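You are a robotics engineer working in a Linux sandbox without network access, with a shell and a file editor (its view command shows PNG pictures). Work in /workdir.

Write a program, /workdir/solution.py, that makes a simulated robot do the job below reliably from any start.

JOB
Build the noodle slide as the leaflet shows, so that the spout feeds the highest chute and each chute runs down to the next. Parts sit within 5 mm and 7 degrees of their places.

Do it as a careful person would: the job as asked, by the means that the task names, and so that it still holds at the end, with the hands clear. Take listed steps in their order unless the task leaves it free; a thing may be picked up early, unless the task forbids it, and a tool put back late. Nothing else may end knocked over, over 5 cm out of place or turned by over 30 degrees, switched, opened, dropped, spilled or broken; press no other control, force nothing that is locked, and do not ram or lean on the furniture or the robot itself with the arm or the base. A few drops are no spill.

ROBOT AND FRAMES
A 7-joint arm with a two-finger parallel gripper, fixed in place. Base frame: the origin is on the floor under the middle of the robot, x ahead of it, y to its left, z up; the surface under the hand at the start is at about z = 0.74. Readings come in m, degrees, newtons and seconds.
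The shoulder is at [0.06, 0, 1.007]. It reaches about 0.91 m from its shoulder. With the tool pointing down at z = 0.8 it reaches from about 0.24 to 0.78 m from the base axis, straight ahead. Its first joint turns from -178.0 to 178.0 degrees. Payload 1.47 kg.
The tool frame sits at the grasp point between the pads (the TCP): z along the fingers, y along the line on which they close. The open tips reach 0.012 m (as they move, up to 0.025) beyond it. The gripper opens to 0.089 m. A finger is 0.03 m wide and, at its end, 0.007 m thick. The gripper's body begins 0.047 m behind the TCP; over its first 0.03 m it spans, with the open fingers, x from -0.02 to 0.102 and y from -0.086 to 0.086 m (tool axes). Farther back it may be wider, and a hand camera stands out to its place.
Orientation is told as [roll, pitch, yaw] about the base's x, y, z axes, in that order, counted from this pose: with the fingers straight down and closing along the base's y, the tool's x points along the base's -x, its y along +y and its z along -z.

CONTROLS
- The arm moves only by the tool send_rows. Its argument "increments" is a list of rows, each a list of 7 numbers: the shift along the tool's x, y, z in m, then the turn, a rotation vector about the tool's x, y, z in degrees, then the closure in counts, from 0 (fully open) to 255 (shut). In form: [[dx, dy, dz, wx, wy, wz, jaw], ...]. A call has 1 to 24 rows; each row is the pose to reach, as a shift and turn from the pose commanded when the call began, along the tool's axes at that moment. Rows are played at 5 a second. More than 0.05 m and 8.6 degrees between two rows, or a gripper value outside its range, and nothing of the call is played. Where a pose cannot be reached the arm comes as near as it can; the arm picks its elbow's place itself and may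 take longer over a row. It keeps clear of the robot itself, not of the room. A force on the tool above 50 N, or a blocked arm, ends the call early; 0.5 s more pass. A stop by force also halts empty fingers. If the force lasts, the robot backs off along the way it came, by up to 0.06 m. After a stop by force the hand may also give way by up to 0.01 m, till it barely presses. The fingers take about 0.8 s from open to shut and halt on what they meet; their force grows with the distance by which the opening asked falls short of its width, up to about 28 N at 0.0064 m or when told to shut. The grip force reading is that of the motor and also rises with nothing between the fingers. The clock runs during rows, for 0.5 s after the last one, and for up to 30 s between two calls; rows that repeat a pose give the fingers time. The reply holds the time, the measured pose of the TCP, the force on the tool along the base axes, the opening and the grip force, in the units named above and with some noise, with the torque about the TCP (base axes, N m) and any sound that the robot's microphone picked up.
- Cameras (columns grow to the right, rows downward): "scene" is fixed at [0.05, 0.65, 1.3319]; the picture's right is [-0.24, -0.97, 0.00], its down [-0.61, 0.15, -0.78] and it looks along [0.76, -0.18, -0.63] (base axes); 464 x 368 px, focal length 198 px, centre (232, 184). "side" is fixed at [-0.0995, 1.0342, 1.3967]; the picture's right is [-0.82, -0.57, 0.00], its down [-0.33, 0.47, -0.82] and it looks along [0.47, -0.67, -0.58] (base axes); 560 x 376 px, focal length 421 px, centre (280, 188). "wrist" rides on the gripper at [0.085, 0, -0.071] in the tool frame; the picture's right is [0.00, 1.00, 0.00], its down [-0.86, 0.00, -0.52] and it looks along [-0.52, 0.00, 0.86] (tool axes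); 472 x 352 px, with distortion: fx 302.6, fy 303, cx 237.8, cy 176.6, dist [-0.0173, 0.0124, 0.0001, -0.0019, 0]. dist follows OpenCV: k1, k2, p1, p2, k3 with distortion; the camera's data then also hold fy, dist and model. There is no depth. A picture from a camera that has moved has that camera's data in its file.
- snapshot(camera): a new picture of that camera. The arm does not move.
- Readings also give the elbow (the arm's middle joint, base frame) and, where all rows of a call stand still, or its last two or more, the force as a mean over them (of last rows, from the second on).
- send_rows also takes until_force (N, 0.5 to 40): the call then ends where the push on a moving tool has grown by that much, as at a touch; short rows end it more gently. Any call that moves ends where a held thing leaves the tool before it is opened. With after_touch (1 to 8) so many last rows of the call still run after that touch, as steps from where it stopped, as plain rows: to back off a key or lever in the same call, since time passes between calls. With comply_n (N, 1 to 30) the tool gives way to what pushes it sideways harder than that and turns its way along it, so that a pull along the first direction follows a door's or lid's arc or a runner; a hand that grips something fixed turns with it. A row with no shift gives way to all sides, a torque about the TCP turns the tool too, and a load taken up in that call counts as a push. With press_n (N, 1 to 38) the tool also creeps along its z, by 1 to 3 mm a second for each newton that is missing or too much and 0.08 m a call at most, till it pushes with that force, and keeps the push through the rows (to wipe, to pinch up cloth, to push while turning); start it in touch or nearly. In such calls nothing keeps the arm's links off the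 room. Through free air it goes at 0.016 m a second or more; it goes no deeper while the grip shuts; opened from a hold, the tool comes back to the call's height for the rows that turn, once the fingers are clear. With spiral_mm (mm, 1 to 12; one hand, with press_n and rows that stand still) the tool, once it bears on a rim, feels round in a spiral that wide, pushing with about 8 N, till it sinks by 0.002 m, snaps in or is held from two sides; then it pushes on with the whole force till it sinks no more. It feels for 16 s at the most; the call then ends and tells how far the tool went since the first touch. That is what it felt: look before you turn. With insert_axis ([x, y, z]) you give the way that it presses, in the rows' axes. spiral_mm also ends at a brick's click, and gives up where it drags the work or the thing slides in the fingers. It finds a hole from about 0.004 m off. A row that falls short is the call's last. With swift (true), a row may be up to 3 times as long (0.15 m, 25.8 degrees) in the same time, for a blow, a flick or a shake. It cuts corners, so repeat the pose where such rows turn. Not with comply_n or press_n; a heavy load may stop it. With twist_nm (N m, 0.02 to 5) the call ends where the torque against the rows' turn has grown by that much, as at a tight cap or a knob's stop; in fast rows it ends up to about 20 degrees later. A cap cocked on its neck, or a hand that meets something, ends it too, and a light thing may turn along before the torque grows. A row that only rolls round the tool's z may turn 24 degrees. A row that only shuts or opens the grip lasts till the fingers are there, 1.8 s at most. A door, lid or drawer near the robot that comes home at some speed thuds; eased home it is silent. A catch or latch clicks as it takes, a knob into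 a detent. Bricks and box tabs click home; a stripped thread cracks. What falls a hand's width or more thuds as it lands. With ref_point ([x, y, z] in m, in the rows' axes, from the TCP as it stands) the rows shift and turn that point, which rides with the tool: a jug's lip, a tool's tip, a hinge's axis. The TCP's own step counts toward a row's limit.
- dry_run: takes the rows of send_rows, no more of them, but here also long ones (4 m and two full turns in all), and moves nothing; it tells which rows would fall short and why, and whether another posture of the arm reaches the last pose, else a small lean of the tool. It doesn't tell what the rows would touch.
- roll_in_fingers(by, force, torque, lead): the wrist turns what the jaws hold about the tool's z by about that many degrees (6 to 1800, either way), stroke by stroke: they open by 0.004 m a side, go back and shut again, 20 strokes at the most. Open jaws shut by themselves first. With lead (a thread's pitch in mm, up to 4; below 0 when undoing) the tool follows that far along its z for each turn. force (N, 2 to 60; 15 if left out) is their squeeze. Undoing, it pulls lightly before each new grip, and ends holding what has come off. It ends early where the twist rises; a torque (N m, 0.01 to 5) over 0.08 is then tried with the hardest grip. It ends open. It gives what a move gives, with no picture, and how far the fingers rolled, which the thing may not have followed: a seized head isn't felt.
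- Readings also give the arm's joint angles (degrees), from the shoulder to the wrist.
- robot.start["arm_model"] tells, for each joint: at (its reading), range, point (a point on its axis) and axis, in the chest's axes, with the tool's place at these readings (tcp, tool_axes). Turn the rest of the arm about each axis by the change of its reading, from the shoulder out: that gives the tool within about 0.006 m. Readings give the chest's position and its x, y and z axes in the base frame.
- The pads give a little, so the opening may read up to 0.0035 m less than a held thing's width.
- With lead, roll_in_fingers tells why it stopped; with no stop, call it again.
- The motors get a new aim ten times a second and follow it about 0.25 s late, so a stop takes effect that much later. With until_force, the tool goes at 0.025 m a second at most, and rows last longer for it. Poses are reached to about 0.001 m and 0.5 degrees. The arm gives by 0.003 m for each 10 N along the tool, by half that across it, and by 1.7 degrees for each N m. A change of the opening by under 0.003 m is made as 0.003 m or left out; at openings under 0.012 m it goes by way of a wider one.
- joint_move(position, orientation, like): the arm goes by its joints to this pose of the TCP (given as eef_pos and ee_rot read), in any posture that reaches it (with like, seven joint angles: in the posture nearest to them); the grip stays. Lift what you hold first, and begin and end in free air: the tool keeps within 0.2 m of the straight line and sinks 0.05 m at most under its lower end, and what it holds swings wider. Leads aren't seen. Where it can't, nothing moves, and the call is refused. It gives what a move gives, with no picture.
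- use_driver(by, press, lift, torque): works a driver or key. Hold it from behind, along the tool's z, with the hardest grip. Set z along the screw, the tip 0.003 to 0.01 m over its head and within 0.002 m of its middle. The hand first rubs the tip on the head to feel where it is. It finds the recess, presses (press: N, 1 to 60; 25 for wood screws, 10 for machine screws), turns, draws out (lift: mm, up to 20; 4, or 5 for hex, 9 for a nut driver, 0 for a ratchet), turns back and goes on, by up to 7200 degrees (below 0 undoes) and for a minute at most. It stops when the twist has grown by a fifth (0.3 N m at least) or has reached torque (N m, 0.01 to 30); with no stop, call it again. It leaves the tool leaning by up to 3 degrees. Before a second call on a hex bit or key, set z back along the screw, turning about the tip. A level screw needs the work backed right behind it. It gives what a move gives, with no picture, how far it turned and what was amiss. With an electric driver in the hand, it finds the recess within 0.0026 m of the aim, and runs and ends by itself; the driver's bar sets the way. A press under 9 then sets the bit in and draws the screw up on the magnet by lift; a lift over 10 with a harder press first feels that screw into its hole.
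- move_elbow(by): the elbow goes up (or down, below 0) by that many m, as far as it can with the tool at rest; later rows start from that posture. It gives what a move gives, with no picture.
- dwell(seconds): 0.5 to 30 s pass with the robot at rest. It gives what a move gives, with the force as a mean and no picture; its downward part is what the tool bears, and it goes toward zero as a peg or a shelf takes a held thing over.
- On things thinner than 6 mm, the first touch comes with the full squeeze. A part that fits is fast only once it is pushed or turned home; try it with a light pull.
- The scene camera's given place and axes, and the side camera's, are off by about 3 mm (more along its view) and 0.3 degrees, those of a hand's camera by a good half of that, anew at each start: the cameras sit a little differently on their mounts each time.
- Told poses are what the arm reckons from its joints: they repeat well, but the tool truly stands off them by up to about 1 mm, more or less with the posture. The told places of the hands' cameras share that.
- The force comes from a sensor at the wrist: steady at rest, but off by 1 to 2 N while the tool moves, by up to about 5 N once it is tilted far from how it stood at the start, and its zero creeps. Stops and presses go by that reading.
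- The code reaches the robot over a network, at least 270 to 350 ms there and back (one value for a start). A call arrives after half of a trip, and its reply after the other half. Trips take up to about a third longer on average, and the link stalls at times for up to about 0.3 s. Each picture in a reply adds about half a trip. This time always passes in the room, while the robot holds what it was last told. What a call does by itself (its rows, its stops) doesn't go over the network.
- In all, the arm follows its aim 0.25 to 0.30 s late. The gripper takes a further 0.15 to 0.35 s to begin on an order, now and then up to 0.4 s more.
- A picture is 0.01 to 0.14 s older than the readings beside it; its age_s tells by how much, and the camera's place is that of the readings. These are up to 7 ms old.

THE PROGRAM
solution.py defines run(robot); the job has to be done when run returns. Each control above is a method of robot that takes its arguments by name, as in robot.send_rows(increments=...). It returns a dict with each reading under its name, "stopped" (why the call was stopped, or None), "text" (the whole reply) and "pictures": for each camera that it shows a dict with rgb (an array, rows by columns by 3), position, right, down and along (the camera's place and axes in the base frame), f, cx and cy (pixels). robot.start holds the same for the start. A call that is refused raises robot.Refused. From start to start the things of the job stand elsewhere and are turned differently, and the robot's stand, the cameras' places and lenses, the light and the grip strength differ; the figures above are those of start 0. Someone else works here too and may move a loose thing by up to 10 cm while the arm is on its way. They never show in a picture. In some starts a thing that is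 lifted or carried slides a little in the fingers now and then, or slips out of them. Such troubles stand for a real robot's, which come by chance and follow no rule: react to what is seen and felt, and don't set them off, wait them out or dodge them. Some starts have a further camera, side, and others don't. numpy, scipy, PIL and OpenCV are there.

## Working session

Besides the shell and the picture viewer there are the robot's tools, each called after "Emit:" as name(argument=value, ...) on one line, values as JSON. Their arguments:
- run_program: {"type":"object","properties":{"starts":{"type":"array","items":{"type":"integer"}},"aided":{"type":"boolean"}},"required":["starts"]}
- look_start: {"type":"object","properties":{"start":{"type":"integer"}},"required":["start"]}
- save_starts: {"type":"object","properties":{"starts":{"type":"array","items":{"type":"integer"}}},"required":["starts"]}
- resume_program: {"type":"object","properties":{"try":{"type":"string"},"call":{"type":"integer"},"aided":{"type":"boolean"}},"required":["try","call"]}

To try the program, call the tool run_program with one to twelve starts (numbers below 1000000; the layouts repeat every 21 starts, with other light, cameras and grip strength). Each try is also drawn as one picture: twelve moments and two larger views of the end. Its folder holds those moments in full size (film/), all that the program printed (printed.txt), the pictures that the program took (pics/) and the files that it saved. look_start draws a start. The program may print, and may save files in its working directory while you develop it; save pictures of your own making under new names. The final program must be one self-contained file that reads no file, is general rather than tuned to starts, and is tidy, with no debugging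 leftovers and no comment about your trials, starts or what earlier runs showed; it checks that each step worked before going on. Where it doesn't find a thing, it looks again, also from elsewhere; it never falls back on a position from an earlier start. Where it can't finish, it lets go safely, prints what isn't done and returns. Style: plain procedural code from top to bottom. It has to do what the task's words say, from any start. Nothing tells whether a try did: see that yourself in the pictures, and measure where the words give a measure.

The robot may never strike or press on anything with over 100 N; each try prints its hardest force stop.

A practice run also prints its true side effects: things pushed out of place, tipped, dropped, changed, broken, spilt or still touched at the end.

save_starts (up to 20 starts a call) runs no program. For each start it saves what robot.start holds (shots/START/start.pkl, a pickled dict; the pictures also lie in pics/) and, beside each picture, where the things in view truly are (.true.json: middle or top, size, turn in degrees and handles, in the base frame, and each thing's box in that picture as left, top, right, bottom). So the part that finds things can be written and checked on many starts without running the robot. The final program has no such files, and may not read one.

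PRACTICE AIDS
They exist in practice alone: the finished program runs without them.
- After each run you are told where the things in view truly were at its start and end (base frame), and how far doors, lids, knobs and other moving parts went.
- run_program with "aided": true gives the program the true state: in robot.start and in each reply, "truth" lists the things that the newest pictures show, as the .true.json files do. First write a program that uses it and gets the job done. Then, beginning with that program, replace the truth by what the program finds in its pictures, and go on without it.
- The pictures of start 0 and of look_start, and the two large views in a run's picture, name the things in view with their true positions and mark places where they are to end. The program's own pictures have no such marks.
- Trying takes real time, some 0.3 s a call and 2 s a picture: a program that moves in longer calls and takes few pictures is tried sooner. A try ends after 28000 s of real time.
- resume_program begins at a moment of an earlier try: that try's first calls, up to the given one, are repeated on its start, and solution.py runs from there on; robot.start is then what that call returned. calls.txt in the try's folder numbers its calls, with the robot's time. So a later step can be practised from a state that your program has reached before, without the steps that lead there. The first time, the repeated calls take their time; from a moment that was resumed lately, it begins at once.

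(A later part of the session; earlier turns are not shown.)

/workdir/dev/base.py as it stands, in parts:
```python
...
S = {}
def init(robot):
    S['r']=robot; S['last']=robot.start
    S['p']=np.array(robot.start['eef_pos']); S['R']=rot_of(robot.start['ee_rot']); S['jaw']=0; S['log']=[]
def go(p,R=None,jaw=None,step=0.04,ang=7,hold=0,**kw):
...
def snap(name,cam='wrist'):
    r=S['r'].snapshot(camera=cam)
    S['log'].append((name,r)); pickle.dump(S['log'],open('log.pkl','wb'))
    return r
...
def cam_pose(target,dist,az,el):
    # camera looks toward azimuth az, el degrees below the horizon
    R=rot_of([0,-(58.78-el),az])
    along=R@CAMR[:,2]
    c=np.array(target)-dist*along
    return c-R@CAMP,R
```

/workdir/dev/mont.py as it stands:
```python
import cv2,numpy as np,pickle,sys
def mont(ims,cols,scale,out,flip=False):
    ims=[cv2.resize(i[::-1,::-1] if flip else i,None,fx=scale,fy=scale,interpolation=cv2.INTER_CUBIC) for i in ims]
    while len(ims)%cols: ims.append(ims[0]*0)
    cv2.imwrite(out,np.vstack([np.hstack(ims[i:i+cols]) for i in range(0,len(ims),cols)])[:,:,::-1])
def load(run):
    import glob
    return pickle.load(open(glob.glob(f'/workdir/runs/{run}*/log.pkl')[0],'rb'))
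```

View /workdir/v/a.png

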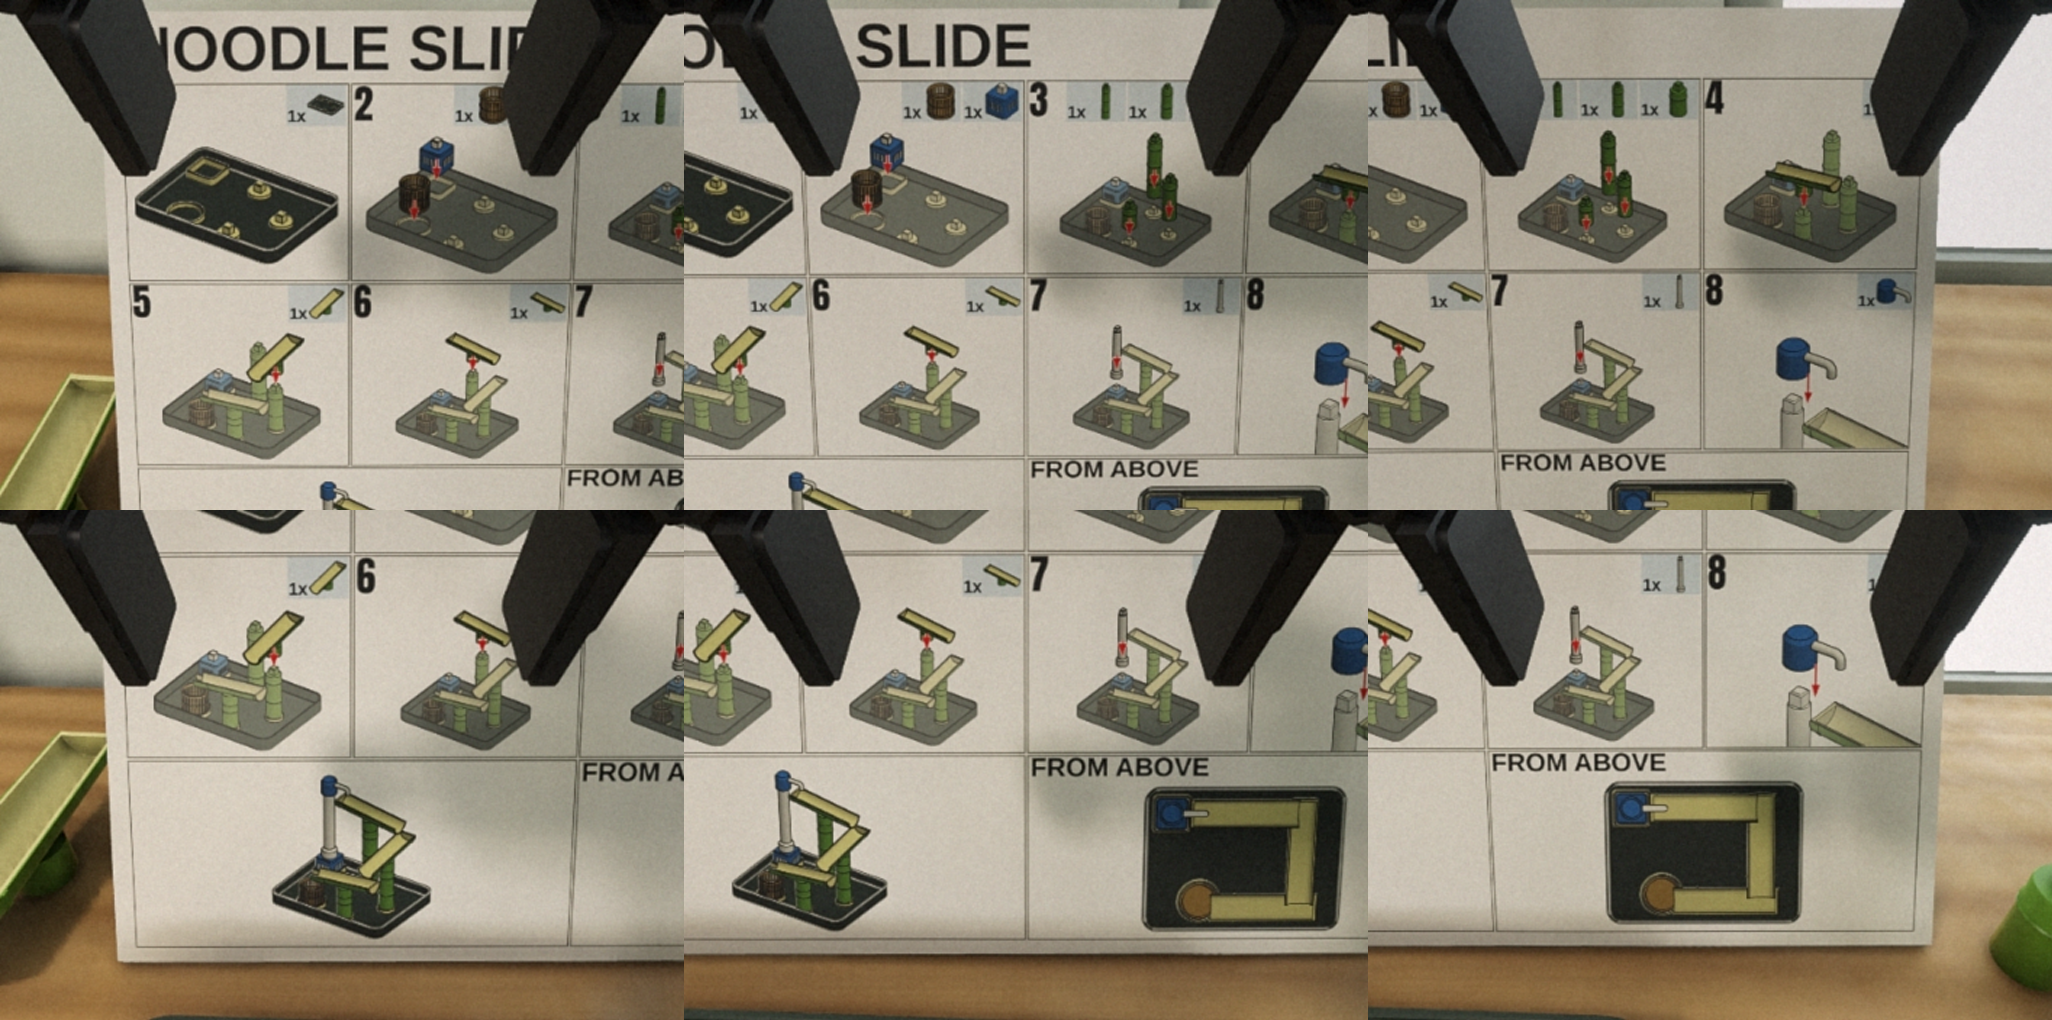

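View /workdir/v/b.png

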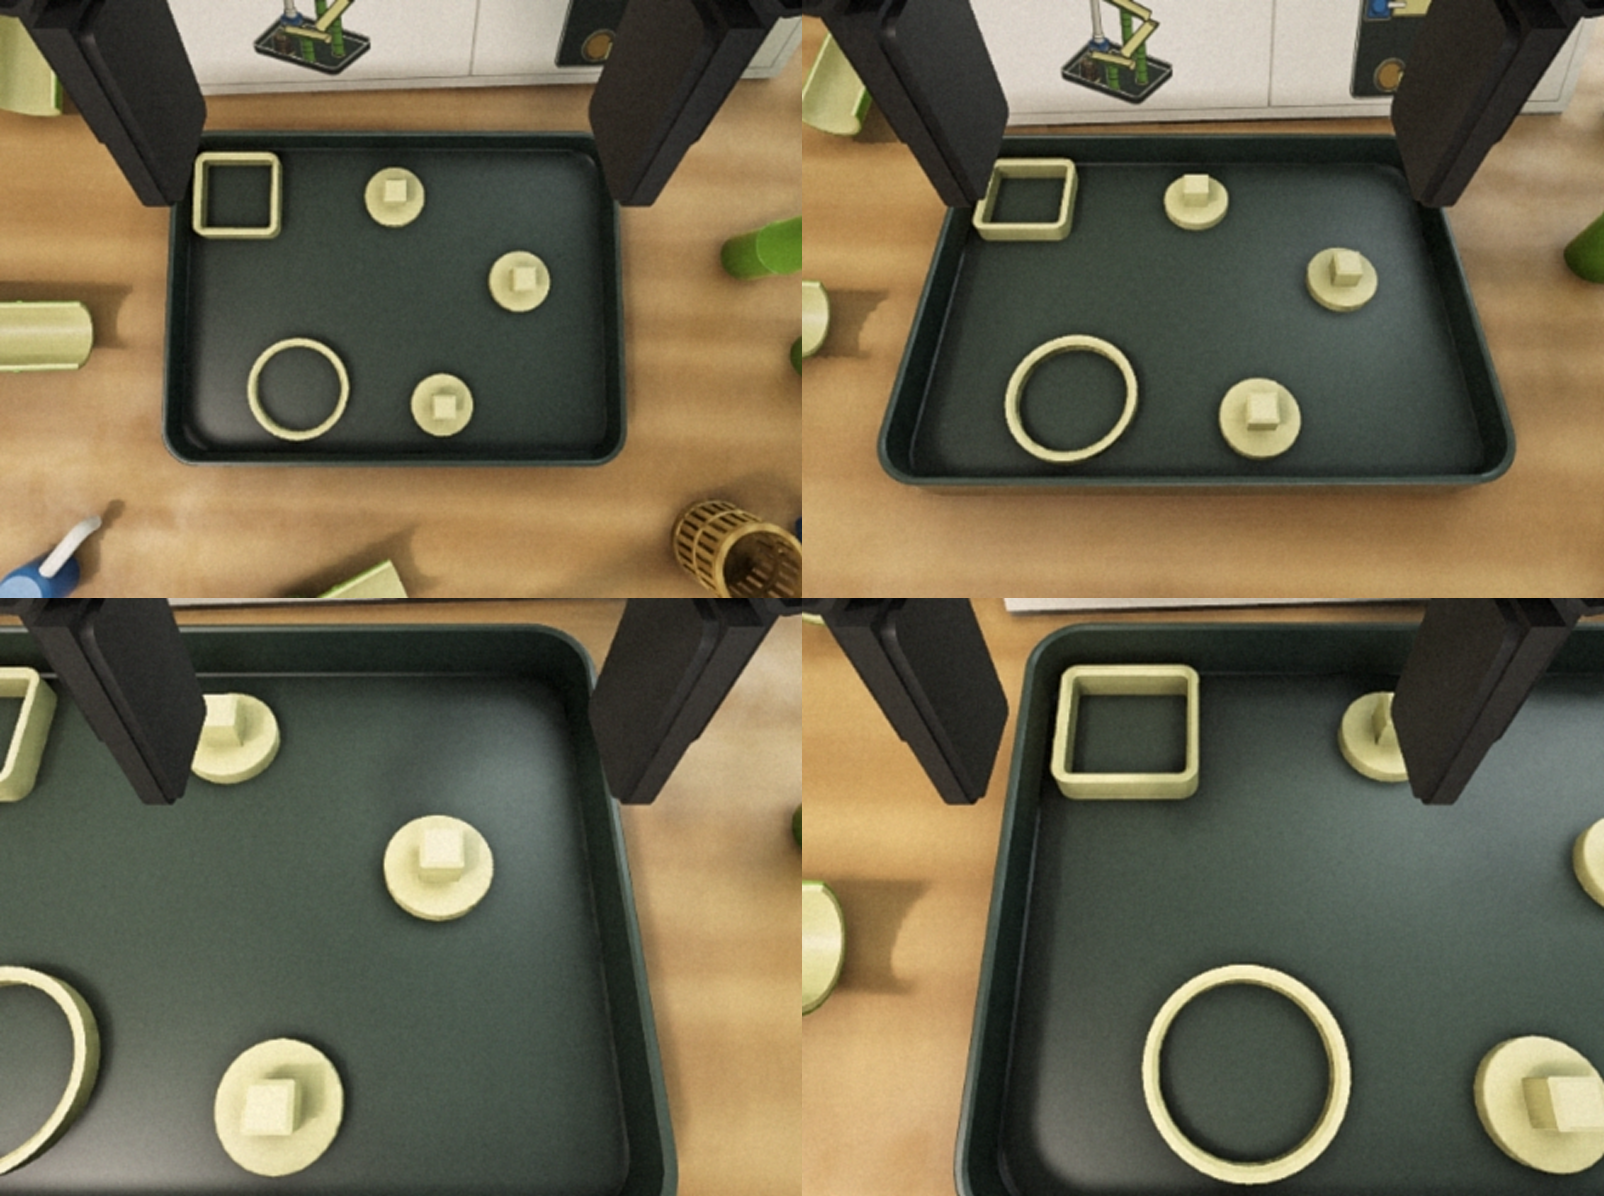

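```bash
cd /workdir; cat > dev/ex2.py <<'EOF'
def run(robot):
    init(robot)
    up=lambda: go([S['p'][0],S['p'][1],1.05])
    def view(name,t,d,az,el):
        p,R=cam_pose(t,d,az,el)
        go([p[0],p[1],max(p[2],1.02)],R); r=go(p,R,hold=2); snap(name); go([p[0],p[1],max(p[2],1.02)],R)
    view('spout_top',[0.333,0.528,0.76],0.17,30,88)
    view('spout_side',[0.333,0.528,0.76],0.15,51,25)
    view('chute_top',[0.468,0.588,0.77],0.19,20,80)
    view('chute_side',[0.468,0.588,0.765],0.16,1,15)
    view('chute_end',[0.468,0.588,0.765],0.19,85,25)
    view('chute2_top',[0.291,0.388,0.77],0.19,26,88)
    view('riser_top',[0.283,0.264,0.90],0.15,10,88)
    view('riser_60',[0.283,0.264,0.89],0.14,10,55)
    view('riser_side',[0.283,0.264,0.83],0.2,100,25)
    view('str_top',[0.341,0.124,0.78],0.16,0,88)
    view('pump_top',[0.335,0.046,0.78],0.16,7,88)
    view('pump_60',[0.335,0.085,0.78],0.16,7,60)
    view('tall_top',[0.523,0.092,0.885],0.15,0,88)
    view('tall_60',[0.523,0.092,0.88],0.135,0,55)
    view('tall_side',[0.523,0.092,0.82],0.2,-50,25)
    view('med_60',[0.457,0.05,0.84],0.16,-60,55)
    view('short_60',[0.643,0.02,0.80],0.15,-50,50)
EOF
cat dev/base.py dev/ex2.py > solution.py
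```

```text
(no output)
```

Emit:
run_program(starts=[5])

```text
start 5: the program ran to its end; ended at 125 s after 68 calls; force stops 0; side effects: none; picture: runs/005_start5/film.png
truly, at the start (base frame, m): short post middle [0.643, 0.02, 0.772], turned -109.0 degrees; bamboo chute middle [0.291, 0.388, 0.766], turned -64.0 degrees; medium post middle [0.457, 0.05, 0.794], turned -83.0 degrees; bamboo chute middle [0.468, 0.588, 0.766], turned -89.0 degrees; tall post middle [0.523, 0.092, 0.815], turned 153.0 degrees; bamboo chute middle [0.686, 0.552, 0.766], turned 178.0 degrees; noodle strainer middle [0.341, 0.124, 0.764], turned 47.0 degrees; water pump middle [0.335, 0.046, 0.767], turned -173.0 degrees; riser pipe middle [0.283, 0.264, 0.823], turned -80.0 degrees; spout head middle [0.333, 0.528, 0.756], turned -39.0 degrees; slide basin middle [0.495, 0.325, 0.755], turned -90.0 degrees; leaflet middle [0.734, 0.279, 0.873], turned -88.0 degrees
truly, at the end (base frame, m): short post middle [0.643, 0.02, 0.772], turned -109.0 degrees; bamboo chute middle [0.291, 0.388, 0.766], turned -64.0 degrees; medium post middle [0.457, 0.05, 0.794], turned -83.0 degrees; bamboo chute middle [0.468, 0.588, 0.766], turned -89.0 degrees; tall post middle [0.523, 0.092, 0.815], turned 153.0 degrees; bamboo chute middle [0.686, 0.552, 0.766], turned 178.0 degrees; noodle strainer middle [0.341, 0.124, 0.764], turned 47.0 degrees; water pump middle [0.335, 0.046, 0.767], turned -173.0 degrees; riser pipe middle [0.283, 0.264, 0.823], turned -80.0 degrees; spout head middle [0.333, 0.528, 0.756], turned -39.0 degrees; plate hoop middle [0.434, -0.115, 0.776], turned -180.0 degrees; plate hoop middle [0.486, -0.115, 0.776], turned -180.0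 degrees; plate hoop middle [0.382, -0.115, 0.776], turned -180.0 degrees; plate hoop middle [0.538, -0.115, 0.776], turned -180.0 degrees; plate hoop middle [0.33, -0.115, 0.776], turned -180.0 degrees; peg tip middle [0.325, -0.24, 0.751], turned 90.0 degrees
.2  0. ] -> [0.4167, -0.0957, 1.0651] [1.4, 25.8, -37.4] [85.3, -49.8, -72.4, 99.1, -24.9, 111.4, -122.9] [-2.3, 0.2, -0.4] 0.0889 []
go [0.5573 0.092  0.9315] [ 0.  29.2  0. ] -> [0.4221, -0.0977, 0.9771] [1.3, 25.6, -37.5] [84.0, -54.4, -78.4, 110.3, -31.0, 100.8, -123.5] [-1.9, -0.2, -0.1] 0.0889 []
go [0.5573 0.092  1.02  ] [ 0.  29.2  0. ] -> [0.4164, -0.0952, 1.0655] [1.4, 25.5, -37.5] [84.9, -49.3, -72.3, 99.3, -24.6, 111.1, -123.1] [-2.0, -0.2, -0.2] 0.0889 []
go [0.5351 0.092  1.02  ] [ 0.  -3.8  0. ] -> [0.3991, -0.0817, 1.0642] [1.0, -7.4, -38.2] [62.3, -56.4, -45.2, 127.9, -43.0, 93.1, -114.5] [0.8, -1.1, 0.4] 0.0889 []
go [0.5351 0.092  0.9253] [ 0.  -3.8  0. ] -> [0.4051, -0.0838, 0.9693] [1.1, -7.5, -38.1] [61.1, -59.5, -55.2, 140.5, -51.8, 81.6, -111.7] [0.1, -0.2, 0.4] 0.0889 []
go [0.5351 0.092  1.02  ] [ 0.  -3.8  0. ] -> [0.3989, -0.0817, 1.0644] [1.2, -7.6, -38.1] [62.7, -57.2, -45.2, 128.1, -43.5, 93.4, -114.2] [0.4, 0.0, 0.2] 0.0889 []
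go [0.4773 0.1465 1.02  ] [ -0.  -33.8 -50. ] -> [0.3874, -0.0027, 1.0613] [4.5, -35.0, -90.8] [54.1, -29.6, -23.4, 130.3, -42.0, 95.5, -52.6] [1.1, -0.1, 0.0] 0.0889 []
go [0.4773 0.1465 0.8928] [ -0.  -33.8 -50. ] -> [0.3951, -0.0066, 0.9337] [4.2, -35.1, -90.6] [54.3, -22.0, -31.4, 144.3, -46.2, 75.3, -44.0] [0.8, -0.9, 0.5] 0.0889 []
go [0.4773 0.1465 1.02  ] [ -0.  -33.8 -50. ] -> [0.387, -0.0032, 1.0619] [4.3, -34.9, -90.6] [54.9, -29.9, -23.9, 130.2, -42.2, 95.9, -52.6] [1.1, -0.8, 1.2] 0.0889 []
go [0.4559 0.052  1.02  ] [  0.   -3.8 -60. ] -> [0.3122, -0.064, 1.0576] [3.7, -4.4, -98.5] [46.2, -60.9, -31.2, 138.4, -32.9, 96.9, -56.5] [-0.3, -0.5, 0.1] 0.0889 []
go [0.4559 0.052  0.9058] [  0.   -3.8 -60. ] -> [0.3194, -0.0667, 0.9441] [3.6, -4.5, -98.5] [43.2, -62.9, -42.6, 155.0, -43.3, 81.8, -54.4] [0.4, -0.2, -0.1] 0.0889 []
go [0.4559 0.052  1.02  ] [  0.   -3.8 -60. ] -> [0.3126, -0.064, 1.0582] [3.7, -4.5, -98.5] [46.2, -60.8, -31.2, 138.3, -33.0, 97.0, -56.5] [0.3, -0.5, 0.3] 0.0889 []
go [0.642  0.0212 1.02  ] [ -0.   -8.8 -50. ] -> [0.4397, -0.2039, 1.0683] [3.2, -10.1, -88.6] [60.6, -44.8, -58.6, 114.7, -47.5, 90.4, -82.2] [0.2, -0.2, 0.1] 0.0889 []
go [0.642  0.0212 0.8577] [ -0.   -8.8 -50. ] -> [0.4495, -0.2069, 0.9074] [3.4, -10.2, -88.7] [64.6, -47.4, -77.5, 131.3, -60.9, 70.1, -74.1] [0.1, -0.6, 0.7] 0.0889 []
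go [0.642  0.0212 1.02  ] [ -0.   -8.8 -50. ] -> [0.4389, -0.2029, 1.0693] [3.5, -10.2, -88.6] [60.2, -45.0, -58.1, 115.0, -47.6, 90.3, -82.0] [0.1, -0.4, -0.1] 0.0889 []
```

```bash
cd /workdir; head -30 runs/005_start5/printed.txt | cut -c1-170; sed -n 1,4p runs/005_start5/calls.txt | cut -c1-300
```

```text
go [0.3621 0.5448 1.02  ] [-0.  29.2 30. ] -> [0.3653, 0.4829, 1.029] [-1.1, 23.6, 23.9] [52.7, 51.7, -0.2, 28.6, 11.9, 120.6, -147.5] [-1.0, -0.2, 0.7] 0.0889 []
go [0.3621 0.5448 0.8264] [-0.  29.2 30. ] -> [0.3855, 0.487, 0.837] [-1.1, 23.5, 23.9] [53.9, 49.8, -3.1, 63.6, 12.0, 88.3, -155.2] [-0.9, -0.2, 0.5] 0.0889 []
go [0.3621 0.5448 1.02  ] [-0.  29.2 30. ] -> [0.3662, 0.4826, 1.0289] [-1.1, 23.4, 23.8] [53.0, 51.7, -1.6, 28.5, 12.8, 120.7, -147.8] [-1.1, -0.7, -0.2] 0.0889 []
go [0.3167 0.5079 1.02  ] [ -0.  -33.8  51. ] -> [0.3171, 0.4509, 1.0237] [-3.8, -38.5, 47.5] [64.8, -12.6, -2.5, 135.3, -34.1, 24.3, -136.8] [-0.2, -0.6, 0.3] 0.0889 []
go [0.3167 0.5079 0.8116] [ -0.  -33.8  51. ] -> [0.3376, 0.4554, 0.8162] [-3.8, -38.5, 47.5] [58.7, 17.6, -3.9, 127.5, -110.7, 8.0, -62.6] [-0.1, -0.5, 0.0] 0.0889 []
go [0.3167 0.5079 1.02  ] [ -0.  -33.8  51. ] -> [0.3165, 0.4497, 1.0229] [-3.8, -38.4, 47.6] [64.6, -12.8, -2.3, 135.5, -34.0, 24.2, -137.0] [-0.2, -1.0, 0.2] 0.0889 []
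go [0.4873 0.595  1.02  ] [ 0.  21.2 20. ] -> [0.4586, 0.5059, 1.0384] [1.6, 4.6, 20.5] [53.5, 48.7, -9.9, 33.1, 11.1, 101.9, -151.7] [-0.1, -0.2, 0.7] 0.0889 []
go [0.4873 0.595  0.8602] [ 0.  21.2 20. ] -> [0.4999, 0.5263, 0.8858] [1.6, 4.5, 20.5] [52.2, 56.3, -7.8, 45.0, 10.1, 82.3, -154.5] [-0.8, 0.0, 0.0] 0.0889 []
go [0.4873 0.595  1.02  ] [ 0.  21.2 20. ] -> [0.4587, 0.5057, 1.0381] [1.6, 4.5, 20.5] [52.2, 48.2, -5.8, 33.8, 8.0, 101.3, -150.8] [-0.3, -0.2, -0.5] 0.0889 []
go [0.4239 0.5872 1.02  ] [ -0.  -43.8   1. ] -> [0.3987, 0.4989, 1.0212] [13.4, -58.4, -9.3] [92.5, 10.6, -24.5, 112.9, -70.1, 49.9, -63.4] [0.9, -1.3, 0.4] 0.0889 []
go [0.4239 0.5872 0.814 ] [ -0.  -43.8   1. ] -> [0.4508, 0.5248, 0.8237] [13.3, -58.4, -9.3] [86.9, 40.5, -27.6, 103.7, -79.3, 33.9, -40.8] [1.1, -1.3, 0.5] 0.0889 []
go [0.4239 0.5872 1.02  ] [ -0.  -43.8   1. ] -> [0.3978, 0.4986, 1.0212] [13.2, -58.3, -9.1] [93.4, 10.5, -25.4, 113.0, -69.8, 49.8, -63.7] [0.8, -1.3, 1.0] 0.0889 []
go [0.4626 0.5262 1.02  ] [ -0.  -33.8  85. ] -> [0.4358, 0.438, 1.0238] [-19.1, -40.8, 97.1] [142.2, -65.4, -77.8, 122.7, -80.3, 44.7, -175.6] [-1.4, -0.5, 0.1] 0.0889 [
go [0.4626 0.5262 0.8335] [ -0.  -33.8  85. ] -> [0.4851, 0.4618, 0.8455] [-19.0, -40.8, 97.0] [154.0, -75.7, -102.8, 114.2, -103.6, 31.4, -170.1] [-1.8, -0.4, -0.3] 0.08
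go [0.4626 0.5262 1.02  ] [ -0.  -33.8  85. ] -> [0.4364, 0.4379, 1.0242] [-19.2, -40.9, 97.1] [142.2, -65.9, -77.7, 122.7, -80.7, 45.1, -175.4] [-1.4, -0.8, -0.1] 0.0889
go [0.3206 0.4024 1.02  ] [ 0.  29.2 26. ] -> [0.302, 0.3171, 0.9722] [-0.3, 12.4, 26.1] [144.3, -44.1, -75.5, 117.3, -32.9, 87.1, -123.9] [-0.6, -0.4, -0.2] 0.0889 []
go [0.3206 0.4024 0.8564] [ 0.  29.2 26. ] -> [0.3441, 0.3378, 0.8149] [-0.3, 12.4, 26.2] [159.9, -50.8, -102.4, 119.0, -46.6, 69.9, -124.1] [-0.5, -0.1, 0.4] 0.0889 []
go [0.3206 0.4024 1.02  ] [ 0.  29.2 26. ] -> [0.302, 0.3162, 0.9717] [-0.2, 12.2, 26.2] [143.5, -43.1, -75.3, 117.7, -32.2, 86.3, -124.7] [-0.3, -0.2, 0.2] 0.0889 []
go [0.3168 0.27   1.02  ] [ 0.  29.2 10. ] -> [0.3008, 0.1854, 0.9544] [4.6, 12.9, 12.1] [109.6, -59.8, -60.5, 137.9, -35.5, 87.0, -118.7] [-0.8, -0.6, 0.1] 0.0889 []
go [0.3168 0.27   0.9465] [ 0.  29.2 10. ] -> [0.3201, 0.1949, 0.8839] [4.5, 13.0, 12.1] [114.2, -57.6, -73.6, 140.6, -43.1, 77.0, -119.9] [-1.1, -0.2, 0.1] 0.0889 []
go [0.3168 0.27   1.02  ] [ 0.  29.2 10. ] -> [0.301, 0.1854, 0.9542] [4.6, 12.8, 12.1] [109.4, -59.5, -60.4, 138.0, -35.4, 86.9, -119.0] [-1.1, -0.3, -0.3] 0.0889 []
go [0.292  0.2656 1.02  ] [-0.  -3.8 10. ] -> [0.2776, 0.1816, 0.9474] [4.8, -19.8, 9.4] [91.9, -71.9, -38.5, 164.2, -54.5, 74.4, -104.7] [0.4, -0.4, 0.2] 0.0889 []
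go [0.292  0.2656 0.9394] [-0.  -3.8 10. ] -> [0.2984, 0.1914, 0.8703] [4.8, -19.8, 9.4] [92.6, -61.9, -56.5, 168.1, -72.2, 59.6, -99.3] [0.1, -0.2, 0.6] 0.0889 []
go [0.292  0.2656 1.02  ] [-0.  -3.8 10. ] -> [0.277, 0.1815, 0.9471] [4.9, -19.9, 9.3] [92.0, -72.3, -38.4, 164.4, -54.6, 74.5, -104.6] [0.5, -0.2, 0.1] 0.0889 []
go [0.2954 0.1939 1.02  ] [ -0.  -33.8 100. ] -> [0.2804, 0.1421, 0.9431] [-4.7, -34.6, 64.8] [72.9, -115.6, -55.9, 176.2, -64.8, 83.6, -175.4] [-0.6, -0.4, 0.0] 0.0889 [
go [0.2954 0.1939 0.9028] [ -0.  -33.8 100. ] -> [0.2816, 0.1432, 0.9343] [-4.4, -34.3, 64.3] [71.5, -115.5, -58.9, 177.0, -67.0, 83.0, -175.6] [-0.7, -0.8, 0.2] 0.0889 [
go [0.2954 0.1939 1.02  ] [ -0.  -33.8 100. ] -> [0.2745, 0.1456, 1.0503] [-4.4, -34.3, 64.4] [89.3, -99.5, -31.2, 159.8, -46.7, 83.9, -167.4] [-0.5, -0.5, -0.1] 0.0889 [
go [0.3749 0.124  1.02  ] [ 0.  29.2  0. ] -> [0.2933, 0.0419, 1.0546] [1.2, 25.6, -37.9] [68.4, -57.7, -47.2, 130.8, -13.3, 100.8, -103.8] [-2.1, 0.0, 0.3] 0.0889 []
go [0.3749 0.124  0.8365] [ 0.  29.2  0. ] -> [0.3045, 0.0375, 0.8712] [1.2, 25.6, -37.7] [69.0, -56.4, -70.7, 150.7, -30.9, 75.9, -110.4] [-2.0, 0.1, 0.0] 0.0889 []
go [0.3749 0.124  1.02  ] [ 0.  29.2  0. ] -> [0.2932, 0.0417, 1.0539] [1.3, 25.4, -37.7] [68.7, -58.1, -47.2, 131.0, -13.6, 100.7, -103.6] [-1.8, -0.3, -0.3] 0.0889 []
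1 2.5 s send_rows
2 4.9 s send_rows
3 5.3 s snapshot
4 7.6 s send_rows
```

```bash
cd /workdir; cat > dev/base.py <<'EOF'
import numpy as np, cv2, pickle, time
from scipy.spatial.transform import Rotation as Rot
R0 = np.diag([-1.,1.,-1.])
def rot_of(rpy): return Rot.from_euler('xyz', rpy, degrees=True).as_matrix() @ R0
def rpy_of(R): return Rot.from_matrix(R @ R0).as_euler('xyz', degrees=True)
S = {}
def init(robot,model=None):
    S['r']=robot; S['last']=robot.start; S['jaw']=0; S['log']=[]
    m=robot.start.get('arm_model',model); S['m']={k:np.array(v,float) for k,v in m.items()}
    S['chest']=np.array(robot.start['chest position'])
def fk(q):
    m=S['m']; q=np.atleast_2d(q); n=len(q)
    R=np.tile(np.eye(3),(n,1,1)); t=np.tile(S['chest'],(n,1)); P=[];A=[]
    for j in range(7):
        P.append(R@m['point'][j]+t); A.append(R@m['axis'][j])
        R=R@Rot.from_rotvec(np.radians(q[:,j]-m['at'][j])[:,None]*m['axis'][j]).as_matrix()
        t=P[-1]-R@m['point'][j]
    return R@m['tcp']+t, R@m['tool_axes'].T, np.stack(P,1), np.stack(A,1)
def ik(p,R,q,it=60):
    m=S['m']; q=np.array(q,float); lo=m['range'][:,0]+6; hi=m['range'][:,1]-6; lo[3]=31
    for k in range(it):
        pp,RR,P,A=fk(q)
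        e=np.hstack([p-pp,0.25*Rot.from_matrix(R@RR.transpose(0,2,1)).as_rotvec()])
        J=np.concatenate([np.cross(A,pp[:,None]-P),0.25*A],2).transpose(0,2,1)
        Ji=J.transpose(0,2,1)@np.linalg.inv(J@J.transpose(0,2,1)+2e-4*np.eye(6))
        g=-np.radians(q)*np.array([0,0,0.15,0,0.1,0,0.03])*(k<it-15)
        dq=(Ji@e[...,None])[...,0]+g-(Ji@J@g[...,None])[...,0]
        dq/=np.maximum(1,np.abs(dq).max(1,keepdims=True)/0.4)
        q=np.clip(q+np.degrees(dq),lo,hi)
    return q,np.linalg.norm(e,axis=1)
def best_q(p,R):
    az=np.degrees(np.arctan2(p[1],p[0]-0.06))
    seeds=[[az+a,20,-a,90,b,60,c] for a in (-40,0,40) for b in (-60,0,60) for c in (-140,-50,50,140)]
    q,e=ik(np.array(p),R,seeds)
    c=np.abs(q[:,2])+0.5*np.abs(q[:,4])+0.3*np.abs(q[:,6])+3*np.maximum(0,25-q[:,5])+1e5*e
    i=np.argmin(c)
    return q[i] if e[i]<1e-3 else None
def pose(): return np.array(S['last']['eef_pos']),rot_of(S['last']['ee_rot'])
def show(tag,r): print(tag,'->',r['eef_pos'],r['ee_rot'],r['joint angles'],r['contact_force'],r['ft_torque'],r['grip_width'],r['finger_force'],r['stopped'])
def go(p,R=None,jaw=None,step=0.04,ang=7,hold=0,**kw):
    robot=S['r']
    p0,Ra=pose()
    p=p0 if p is None else np.array(p,float); R=Ra if R is None else R
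    if jaw is not None: S['jaw']=jaw
    rv=Rot.from_matrix(Ra.T@R).as_rotvec()
    n=max(1,int(np.ceil(max(np.linalg.norm(p-p0)/step,np.degrees(np.linalg.norm(rv))/ang))))
    poses=[(p0+(p-p0)*k/n,Ra@Rot.from_rotvec(rv*k/n).as_matrix()) for k in range(1,n+1)]+[(p,R)]*hold
    for i in range(0,len(poses),24):
        ch=poses[i:i+24]
        rows=[[*map(float,Ra.T@(q-p0)),*map(float,Rot.from_matrix(Ra.T@Q).as_rotvec(degrees=True)),S['jaw']] for q,Q in ch]
        r=S['last']=robot.send_rows(increments=rows,**kw)
        p0,Ra=ch[-1]
        if r['stopped']: break
    show(f'go {np.round(p,4)}',r)
    return r
def jgo(p,R):
    q=best_q(p,R)
    if q is None: print('no ik',p,rpy_of(R)); return None
    try: r=S['last']=S['r'].joint_move(position=[float(x) for x in p],orientation=[float(x) for x in rpy_of(R)],like=[float(x) for x in q])
    except S['r'].Refused as e: print('refused',e); return None
    show(f'jgo {np.round(p,4)} {np.round(q)}',r)
    return r
def snap(name,cam='wrist'):
    r=S['last']=S['r'].snapshot(camera=cam)
    S['log'].append((name,r)); pickle.dump(S['log'],open('log.pkl','wb'))
    return r
CAMP=np.array([0.085,0,-0.071]); 
CAMR=np.array([[0,1,0],[-0.8552,0,-0.5184],[-0.5184,0,0.8552]]).T
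def cam_pose(target,dist,az,el):
    R=rot_of([0,-(58.78-el),az])
    along=R@CAMR[:,2]
    c=np.array(target)-dist*along
    return c-R@CAMP,R
EOF
python3 - <<'EOF'
import re
s=open('/workdir/dev/ex2.py').read()
s=s.replace("""        go([p[0],p[1],max(p[2],1.02)],R); r=go(p,R,hold=2); snap(name); go([p[0],p[1],max(p[2],1.02)],R)""",
"""        for z in (1.06,1.0,0.95):
            hi=[p[0],p[1],max(p[2],z)]
            if best_q(hi,R) is not None: break
        if jgo(hi,R) is None: return
        r=go(p,R,hold=2); snap(name); go(hi,R)""")
s=s.replace("0.17,30,88","0.17,30,80").replace("0.19,20,80","0.19,20,70")
open('/workdir/dev/ex2.py','w').write(s)
EOF
cat dev/base.py dev/ex2.py > solution.py
```

```text
(no output)
```

Emit:
run_program(starts=[5], aided=true)

```text
start 5: the program crashed; ended at 7 s after 3 calls; force stops 0; side effects: none; picture: runs/006_start5/film.png
truly, at the start (base frame, m): short post middle [0.643, 0.02, 0.772], turned -109.0 degrees; bamboo chute middle [0.291, 0.388, 0.766], turned -64.0 degrees; medium post middle [0.457, 0.05, 0.794], turned -83.0 degrees; bamboo chute middle [0.468, 0.588, 0.766], turned -89.0 degrees; tall post middle [0.523, 0.092, 0.815], turned 153.0 degrees; bamboo chute middle [0.686, 0.552, 0.766], turned 178.0 degrees; noodle strainer middle [0.341, 0.124, 0.764], turned 47.0 degrees; water pump middle [0.335, 0.046, 0.767], turned -173.0 degrees; riser pipe middle [0.283, 0.264, 0.823], turned -80.0 degrees; spout head middle [0.333, 0.528, 0.756], turned -39.0 degrees; slide basin middle [0.495, 0.325, 0.755], turned -90.0 degrees; leaflet middle [0.734, 0.279, 0.873], turned -88.0 degrees
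truly, at the end (base frame, m): short post middle [0.643, 0.02, 0.772], turned -109.0 degrees; bamboo chute middle [0.291, 0.388, 0.766], turned -64.0 degrees; medium post middle [0.457, 0.05, 0.794], turned -83.0 degrees; bamboo chute middle [0.468, 0.588, 0.766], turned -89.0 degrees; tall post middle [0.523, 0.092, 0.815], turned 153.0 degrees; bamboo chute middle [0.686, 0.552, 0.766], turned 178.0 degrees; noodle strainer middle [0.341, 0.124, 0.764], turned 47.0 degrees; water pump middle [0.335, 0.046, 0.767], turned -173.0 degrees; riser pipe middle [0.283, 0.264, 0.823], turned -80.0 degrees; spout head middle [0.333, 0.528, 0.756], turned -39.0 degrees; slide basin middle [0.495, 0.325, 0.755], turned -90.0 degrees; plain divider middle [0.304, 0.792, 0.759], turned -90.0 degrees; short divider middle [0.34, 0.792, 0.759], turned -90.0 degrees; divider stand middle [0.34, 0.792, 0.746], turned -90.0 degrees; long divider middle [0.376, 0.792, 0.759], turned -90.0 degrees; chopstick case middle [0.44, 0.792, 0.751], turned -90.0 degrees
no ik [np.float64(0.3537909959930328), np.float64(0.5400036871332979), 0.95] [ 0.   21.22 30.  ]
jgo [0.3167 0.5079 1.06  ] [  65.   -4.    0.  120.  -14.   32. -156.] -> [0.3176, 0.5076, 1.0596] [0.0, -33.6, 50.8] [61.8, -4.4, 2.9, 119.7, -14.0, 32.7, -156.3] [-0.3, -0.2, 0.2] [0.03, -0.03, -0.01] 0.0889 0.0 None
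go [0.3167 0.5079 0.8116] -> [0.3161, 0.5088, 0.8124] [0.0, -33.9, 51.3] [82.1, 24.7, -26.2, 126.6, -61.0, -5.8, -107.7] [-0.8, -1.1, -0.1] [0.15, -0.1, 0.01] 0.0889 0.0 None
Traceback (most recent call last):
  File "solution.py", line 85, in run
    view('spout_side',[0.333,0.528,0.76],0.15,51,25)
    ~~~~^^^^^^^^^^^^^^^^^^^^^^^^^^^^^^^^^^^^^^^^^^^^
  File "solution.py", line 83, in view
    r=go(p,R,hold=2); snap(name); go(hi,R)
                                  ~~^^^^^^
  File "solution.py", line 42, in go
    p0,Ra=pose()
          ~~~~^^
  File "solution.py", line 38, in pose
    def pose(): return np.array(S['last']['eef_pos']),rot_of(S['last']['ee_rot'])
                                ~~~~~~~~~^^^^^^^^^^^
KeyError: 'eef_pos'
```

```bash
cd /workdir; sed -i "s/r=S\['last'\]=S\['r'\].snapshot/r=S['r'].snapshot/" dev/base.py
python3 - <<'EOF'
s=open('/workdir/dev/ex2.py').read()
s=s.replace("0.17,30,80","0.17,231,88").replace("0.19,20,70","0.19,181,88").replace("0.19,26,88","0.19,206,88").replace("0.15,10,88","0.15,190,88").replace("0.16,0,88","0.16,180,88").replace("0.16,7,88","0.16,187,88").replace("0.15,0,88","0.15,153,88")
open('/workdir/dev/ex2.py','w').write(s)
EOF
cat dev/base.py dev/ex2.py > solution.py
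```

```text
(no output)
```

Emit:
run_program(starts=[5], aided=true)

```text
start 5: the program ran to its end; ended at 155 s after 68 calls; force stops 0; side effects: none; picture: runs/007_start5/film.png
truly, at the start (base frame, m): short post middle [0.643, 0.02, 0.772], turned -109.0 degrees; bamboo chute middle [0.291, 0.388, 0.766], turned -64.0 degrees; medium post middle [0.457, 0.05, 0.794], turned -83.0 degrees; bamboo chute middle [0.468, 0.588, 0.766], turned -89.0 degrees; tall post middle [0.523, 0.092, 0.815], turned 153.0 degrees; bamboo chute middle [0.686, 0.552, 0.766], turned 178.0 degrees; noodle strainer middle [0.341, 0.124, 0.764], turned 47.0 degrees; water pump middle [0.335, 0.046, 0.767], turned -173.0 degrees; riser pipe middle [0.283, 0.264, 0.823], turned -80.0 degrees; spout head middle [0.333, 0.528, 0.756], turned -39.0 degrees; slide basin middle [0.495, 0.325, 0.755], turned -90.0 degrees; leaflet middle [0.734, 0.279, 0.873], turned -88.0 degrees
truly, at the end (base frame, m): short post middle [0.643, 0.02, 0.772], turned -109.0 degrees; bamboo chute middle [0.291, 0.388, 0.766], turned -64.0 degrees; medium post middle [0.457, 0.05, 0.794], turned -83.0 degrees; bamboo chute middle [0.468, 0.588, 0.766], turned -89.0 degrees; tall post middle [0.523, 0.092, 0.815], turned 153.0 degrees; bamboo chute middle [0.686, 0.552, 0.766], turned 178.0 degrees; noodle strainer middle [0.341, 0.124, 0.764], turned 47.0 degrees; water pump middle [0.335, 0.046, 0.767], turned -173.0 degrees; riser pipe middle [0.283, 0.264, 0.823], turned -80.0 degrees; spout head middle [0.333, 0.528, 0.756], turned -39.0 degrees; plate hoop middle [0.59, -0.115, 0.776], turned -180.0 degrees; plate hoop middle [0.538, -0.115, 0.776], turned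 -180.0 degrees; leaflet middle [0.734, 0.279, 0.873], turned -88.0 degrees; plate hoop middle [0.486, -0.115, 0.776], turned -180.0 degrees; plate hoop middle [0.434, -0.115, 0.776], turned -180.0 degrees; plate hoop middle [0.382, -0.115, 0.776], turned -180.0 degrees
9.3, 153.2] [7.2, -13.0, 12.9, 143.9, -35.0, 33.2, 74.1] [1.3, -0.6, 0.8] [0.12, 0.22, 0.0] 0.0889 0.0 None
go [0.4925 0.1076 1.06  ] -> [0.4923, 0.107, 1.0599] [-0.2, 29.4, 152.6] [11.0, -21.9, 10.5, 131.2, -22.5, 52.3, 59.8] [1.1, -0.9, 0.7] [0.14, 0.18, 0.02] 0.0889 0.2 None
jgo [0.5351 0.092  1.06  ] [  11.   -2.    0.  105.   -1.   73. -169.] -> [0.5351, 0.0919, 1.06] [0.1, -3.6, 0.1] [16.9, -2.1, -5.5, 104.9, -0.8, 73.7, -168.5] [-0.2, -0.4, 0.3] [0.06, -0.03, 0.0] 0.0889 0.1 None
go [0.5351 0.092  0.9253] -> [0.5349, 0.0914, 0.9249] [0.1, -3.9, 0.0] [16.3, 2.5, -5.2, 122.1, -0.5, 51.5, -168.6] [-0.1, 0.0, 0.1] [0.01, -0.01, 0.0] 0.0889 0.1 None
go [0.5351 0.092  1.06  ] -> [0.5354, 0.0931, 1.0601] [-0.2, -4.0, 0.1] [16.2, -2.3, -4.5, 105.2, -1.2, 73.3, -168.1] [0.1, -0.2, -0.1] [0.04, 0.01, 0.0] 0.0889 0.0 None
jgo [0.4773 0.1465 1.06  ] [ 36. -12.  -0. 120. -36.  72. -83.] -> [0.4772, 0.1463, 1.0599] [0.1, -33.9, -50.1] [35.8, -12.2, -0.2, 120.6, -35.8, 72.3, -82.9] [1.4, -0.7, 0.7] [0.15, 0.21, -0.05] 0.0889 0.1 None
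go [0.4773 0.1465 0.8928] -> [0.4763, 0.1466, 0.8923] [0.0, -33.9, -50.0] [33.2, -0.7, -0.4, 135.5, -45.7, 50.6, -65.7] [2.0, -0.7, 0.8] [0.14, 0.28, -0.09] 0.0889 0.0 None
go [0.4773 0.1465 1.06  ] -> [0.4779, 0.1467, 1.0611] [-0.2, -33.4, -49.7] [34.0, -12.0, 1.2, 120.1, -34.9, 72.2, -84.1] [1.4, -0.8, 0.6] [0.15, 0.2, -0.05] 0.0889 0.0 None
jgo [0.4559 0.052  1.06  ] [  11.  -17.   -1.  119.   -4.   76. -109.] -> [0.4558, 0.0522, 1.0603] [-0.1, -3.8, -60.0] [11.1, -16.7, -1.4, 119.1, -4.1, 76.4, -109.3] [0.1, -0.1, 0.3] [0.01, 0.01, 0.01] 0.0889 0.0 None
go [0.4559 0.052  0.9058] -> [0.4562, 0.0522, 0.9058] [-0.2, -3.7, -59.9] [11.1, -9.6, -2.0, 138.4, -5.1, 50.2, -107.6] [-0.4, 0.1, 0.4] [-0.01, -0.06, 0.01] 0.0889 0.1 None
go [0.4559 0.052  1.06  ] -> [0.4549, 0.051, 1.0592] [0.3, -3.9, -60.0] [11.6, -17.2, -1.8, 119.8, -4.3, 75.8, -109.2] [0.1, -0.2, 0.0] [0.04, 0.01, 0.0] 0.0889 0.1 None
jgo [0.642  0.0212 1.06  ] [   4.   17.    2.   82.   -8.   76. -123.] -> [0.6424, 0.0208, 1.0603] [0.1, -8.7, -50.1] [3.2, 16.6, 2.0, 82.1, -7.9, 76.3, -123.3] [0.5, -0.1, 0.2] [0.04, 0.08, 0.0] 0.0889 0.1 None
go [0.642  0.0212 0.8577] -> [0.6414, 0.0208, 0.8579] [0.0, -8.7, -50.1] [2.5, 24.6, 1.9, 104.5, -10.8, 46.4, -118.6] [0.5, -0.1, 0.0] [0.02, 0.07, -0.01] 0.0889 0.1 None
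go [0.642  0.0212 1.06  ] -> [0.6421, 0.0227, 1.06] [-0.1, -8.9, -50.0] [2.2, 16.7, 3.6, 82.1, -8.7, 76.5, -122.7] [0.2, -0.8, 0.5] [0.13, 0.04, 0.01] 0.0889 0.1 None
```

```bash
cd /workdir; python3 -c "
import sys; sys.path.insert(0,'dev')
from mont import *
L=load('007'); print([n for n,_ in L], L[0][1].keys(), L[0][1]['text'])
L=dict(L)
g=lambda n:L[n]['pictures']['wrist']['rgb']
mont([g(n) for n in ['spout_top','spout_side','chute_top','chute_side','chute_end','chute2_top']],3,1.4,'v/a.png',True)
mont([g(n) for n in ['riser_top','riser_60','riser_side','str_top','pump_top','pump_60','tall_top','tall_60','tall_side','med_60','short_60']],4,1.05,'v/b.png',True)
"
```

```text
['spout_top', 'spout_side', 'chute_top', 'chute_side', 'chute_end', 'chute2_top', 'riser_top', 'riser_60', 'riser_side', 'str_top', 'pump_top', 'pump_60', 'tall_top', 'tall_60', 'tall_side', 'med_60', 'short_60'] dict_keys(['stopped', 'text', 'taken', 'truth', 'pictures']) taken
```

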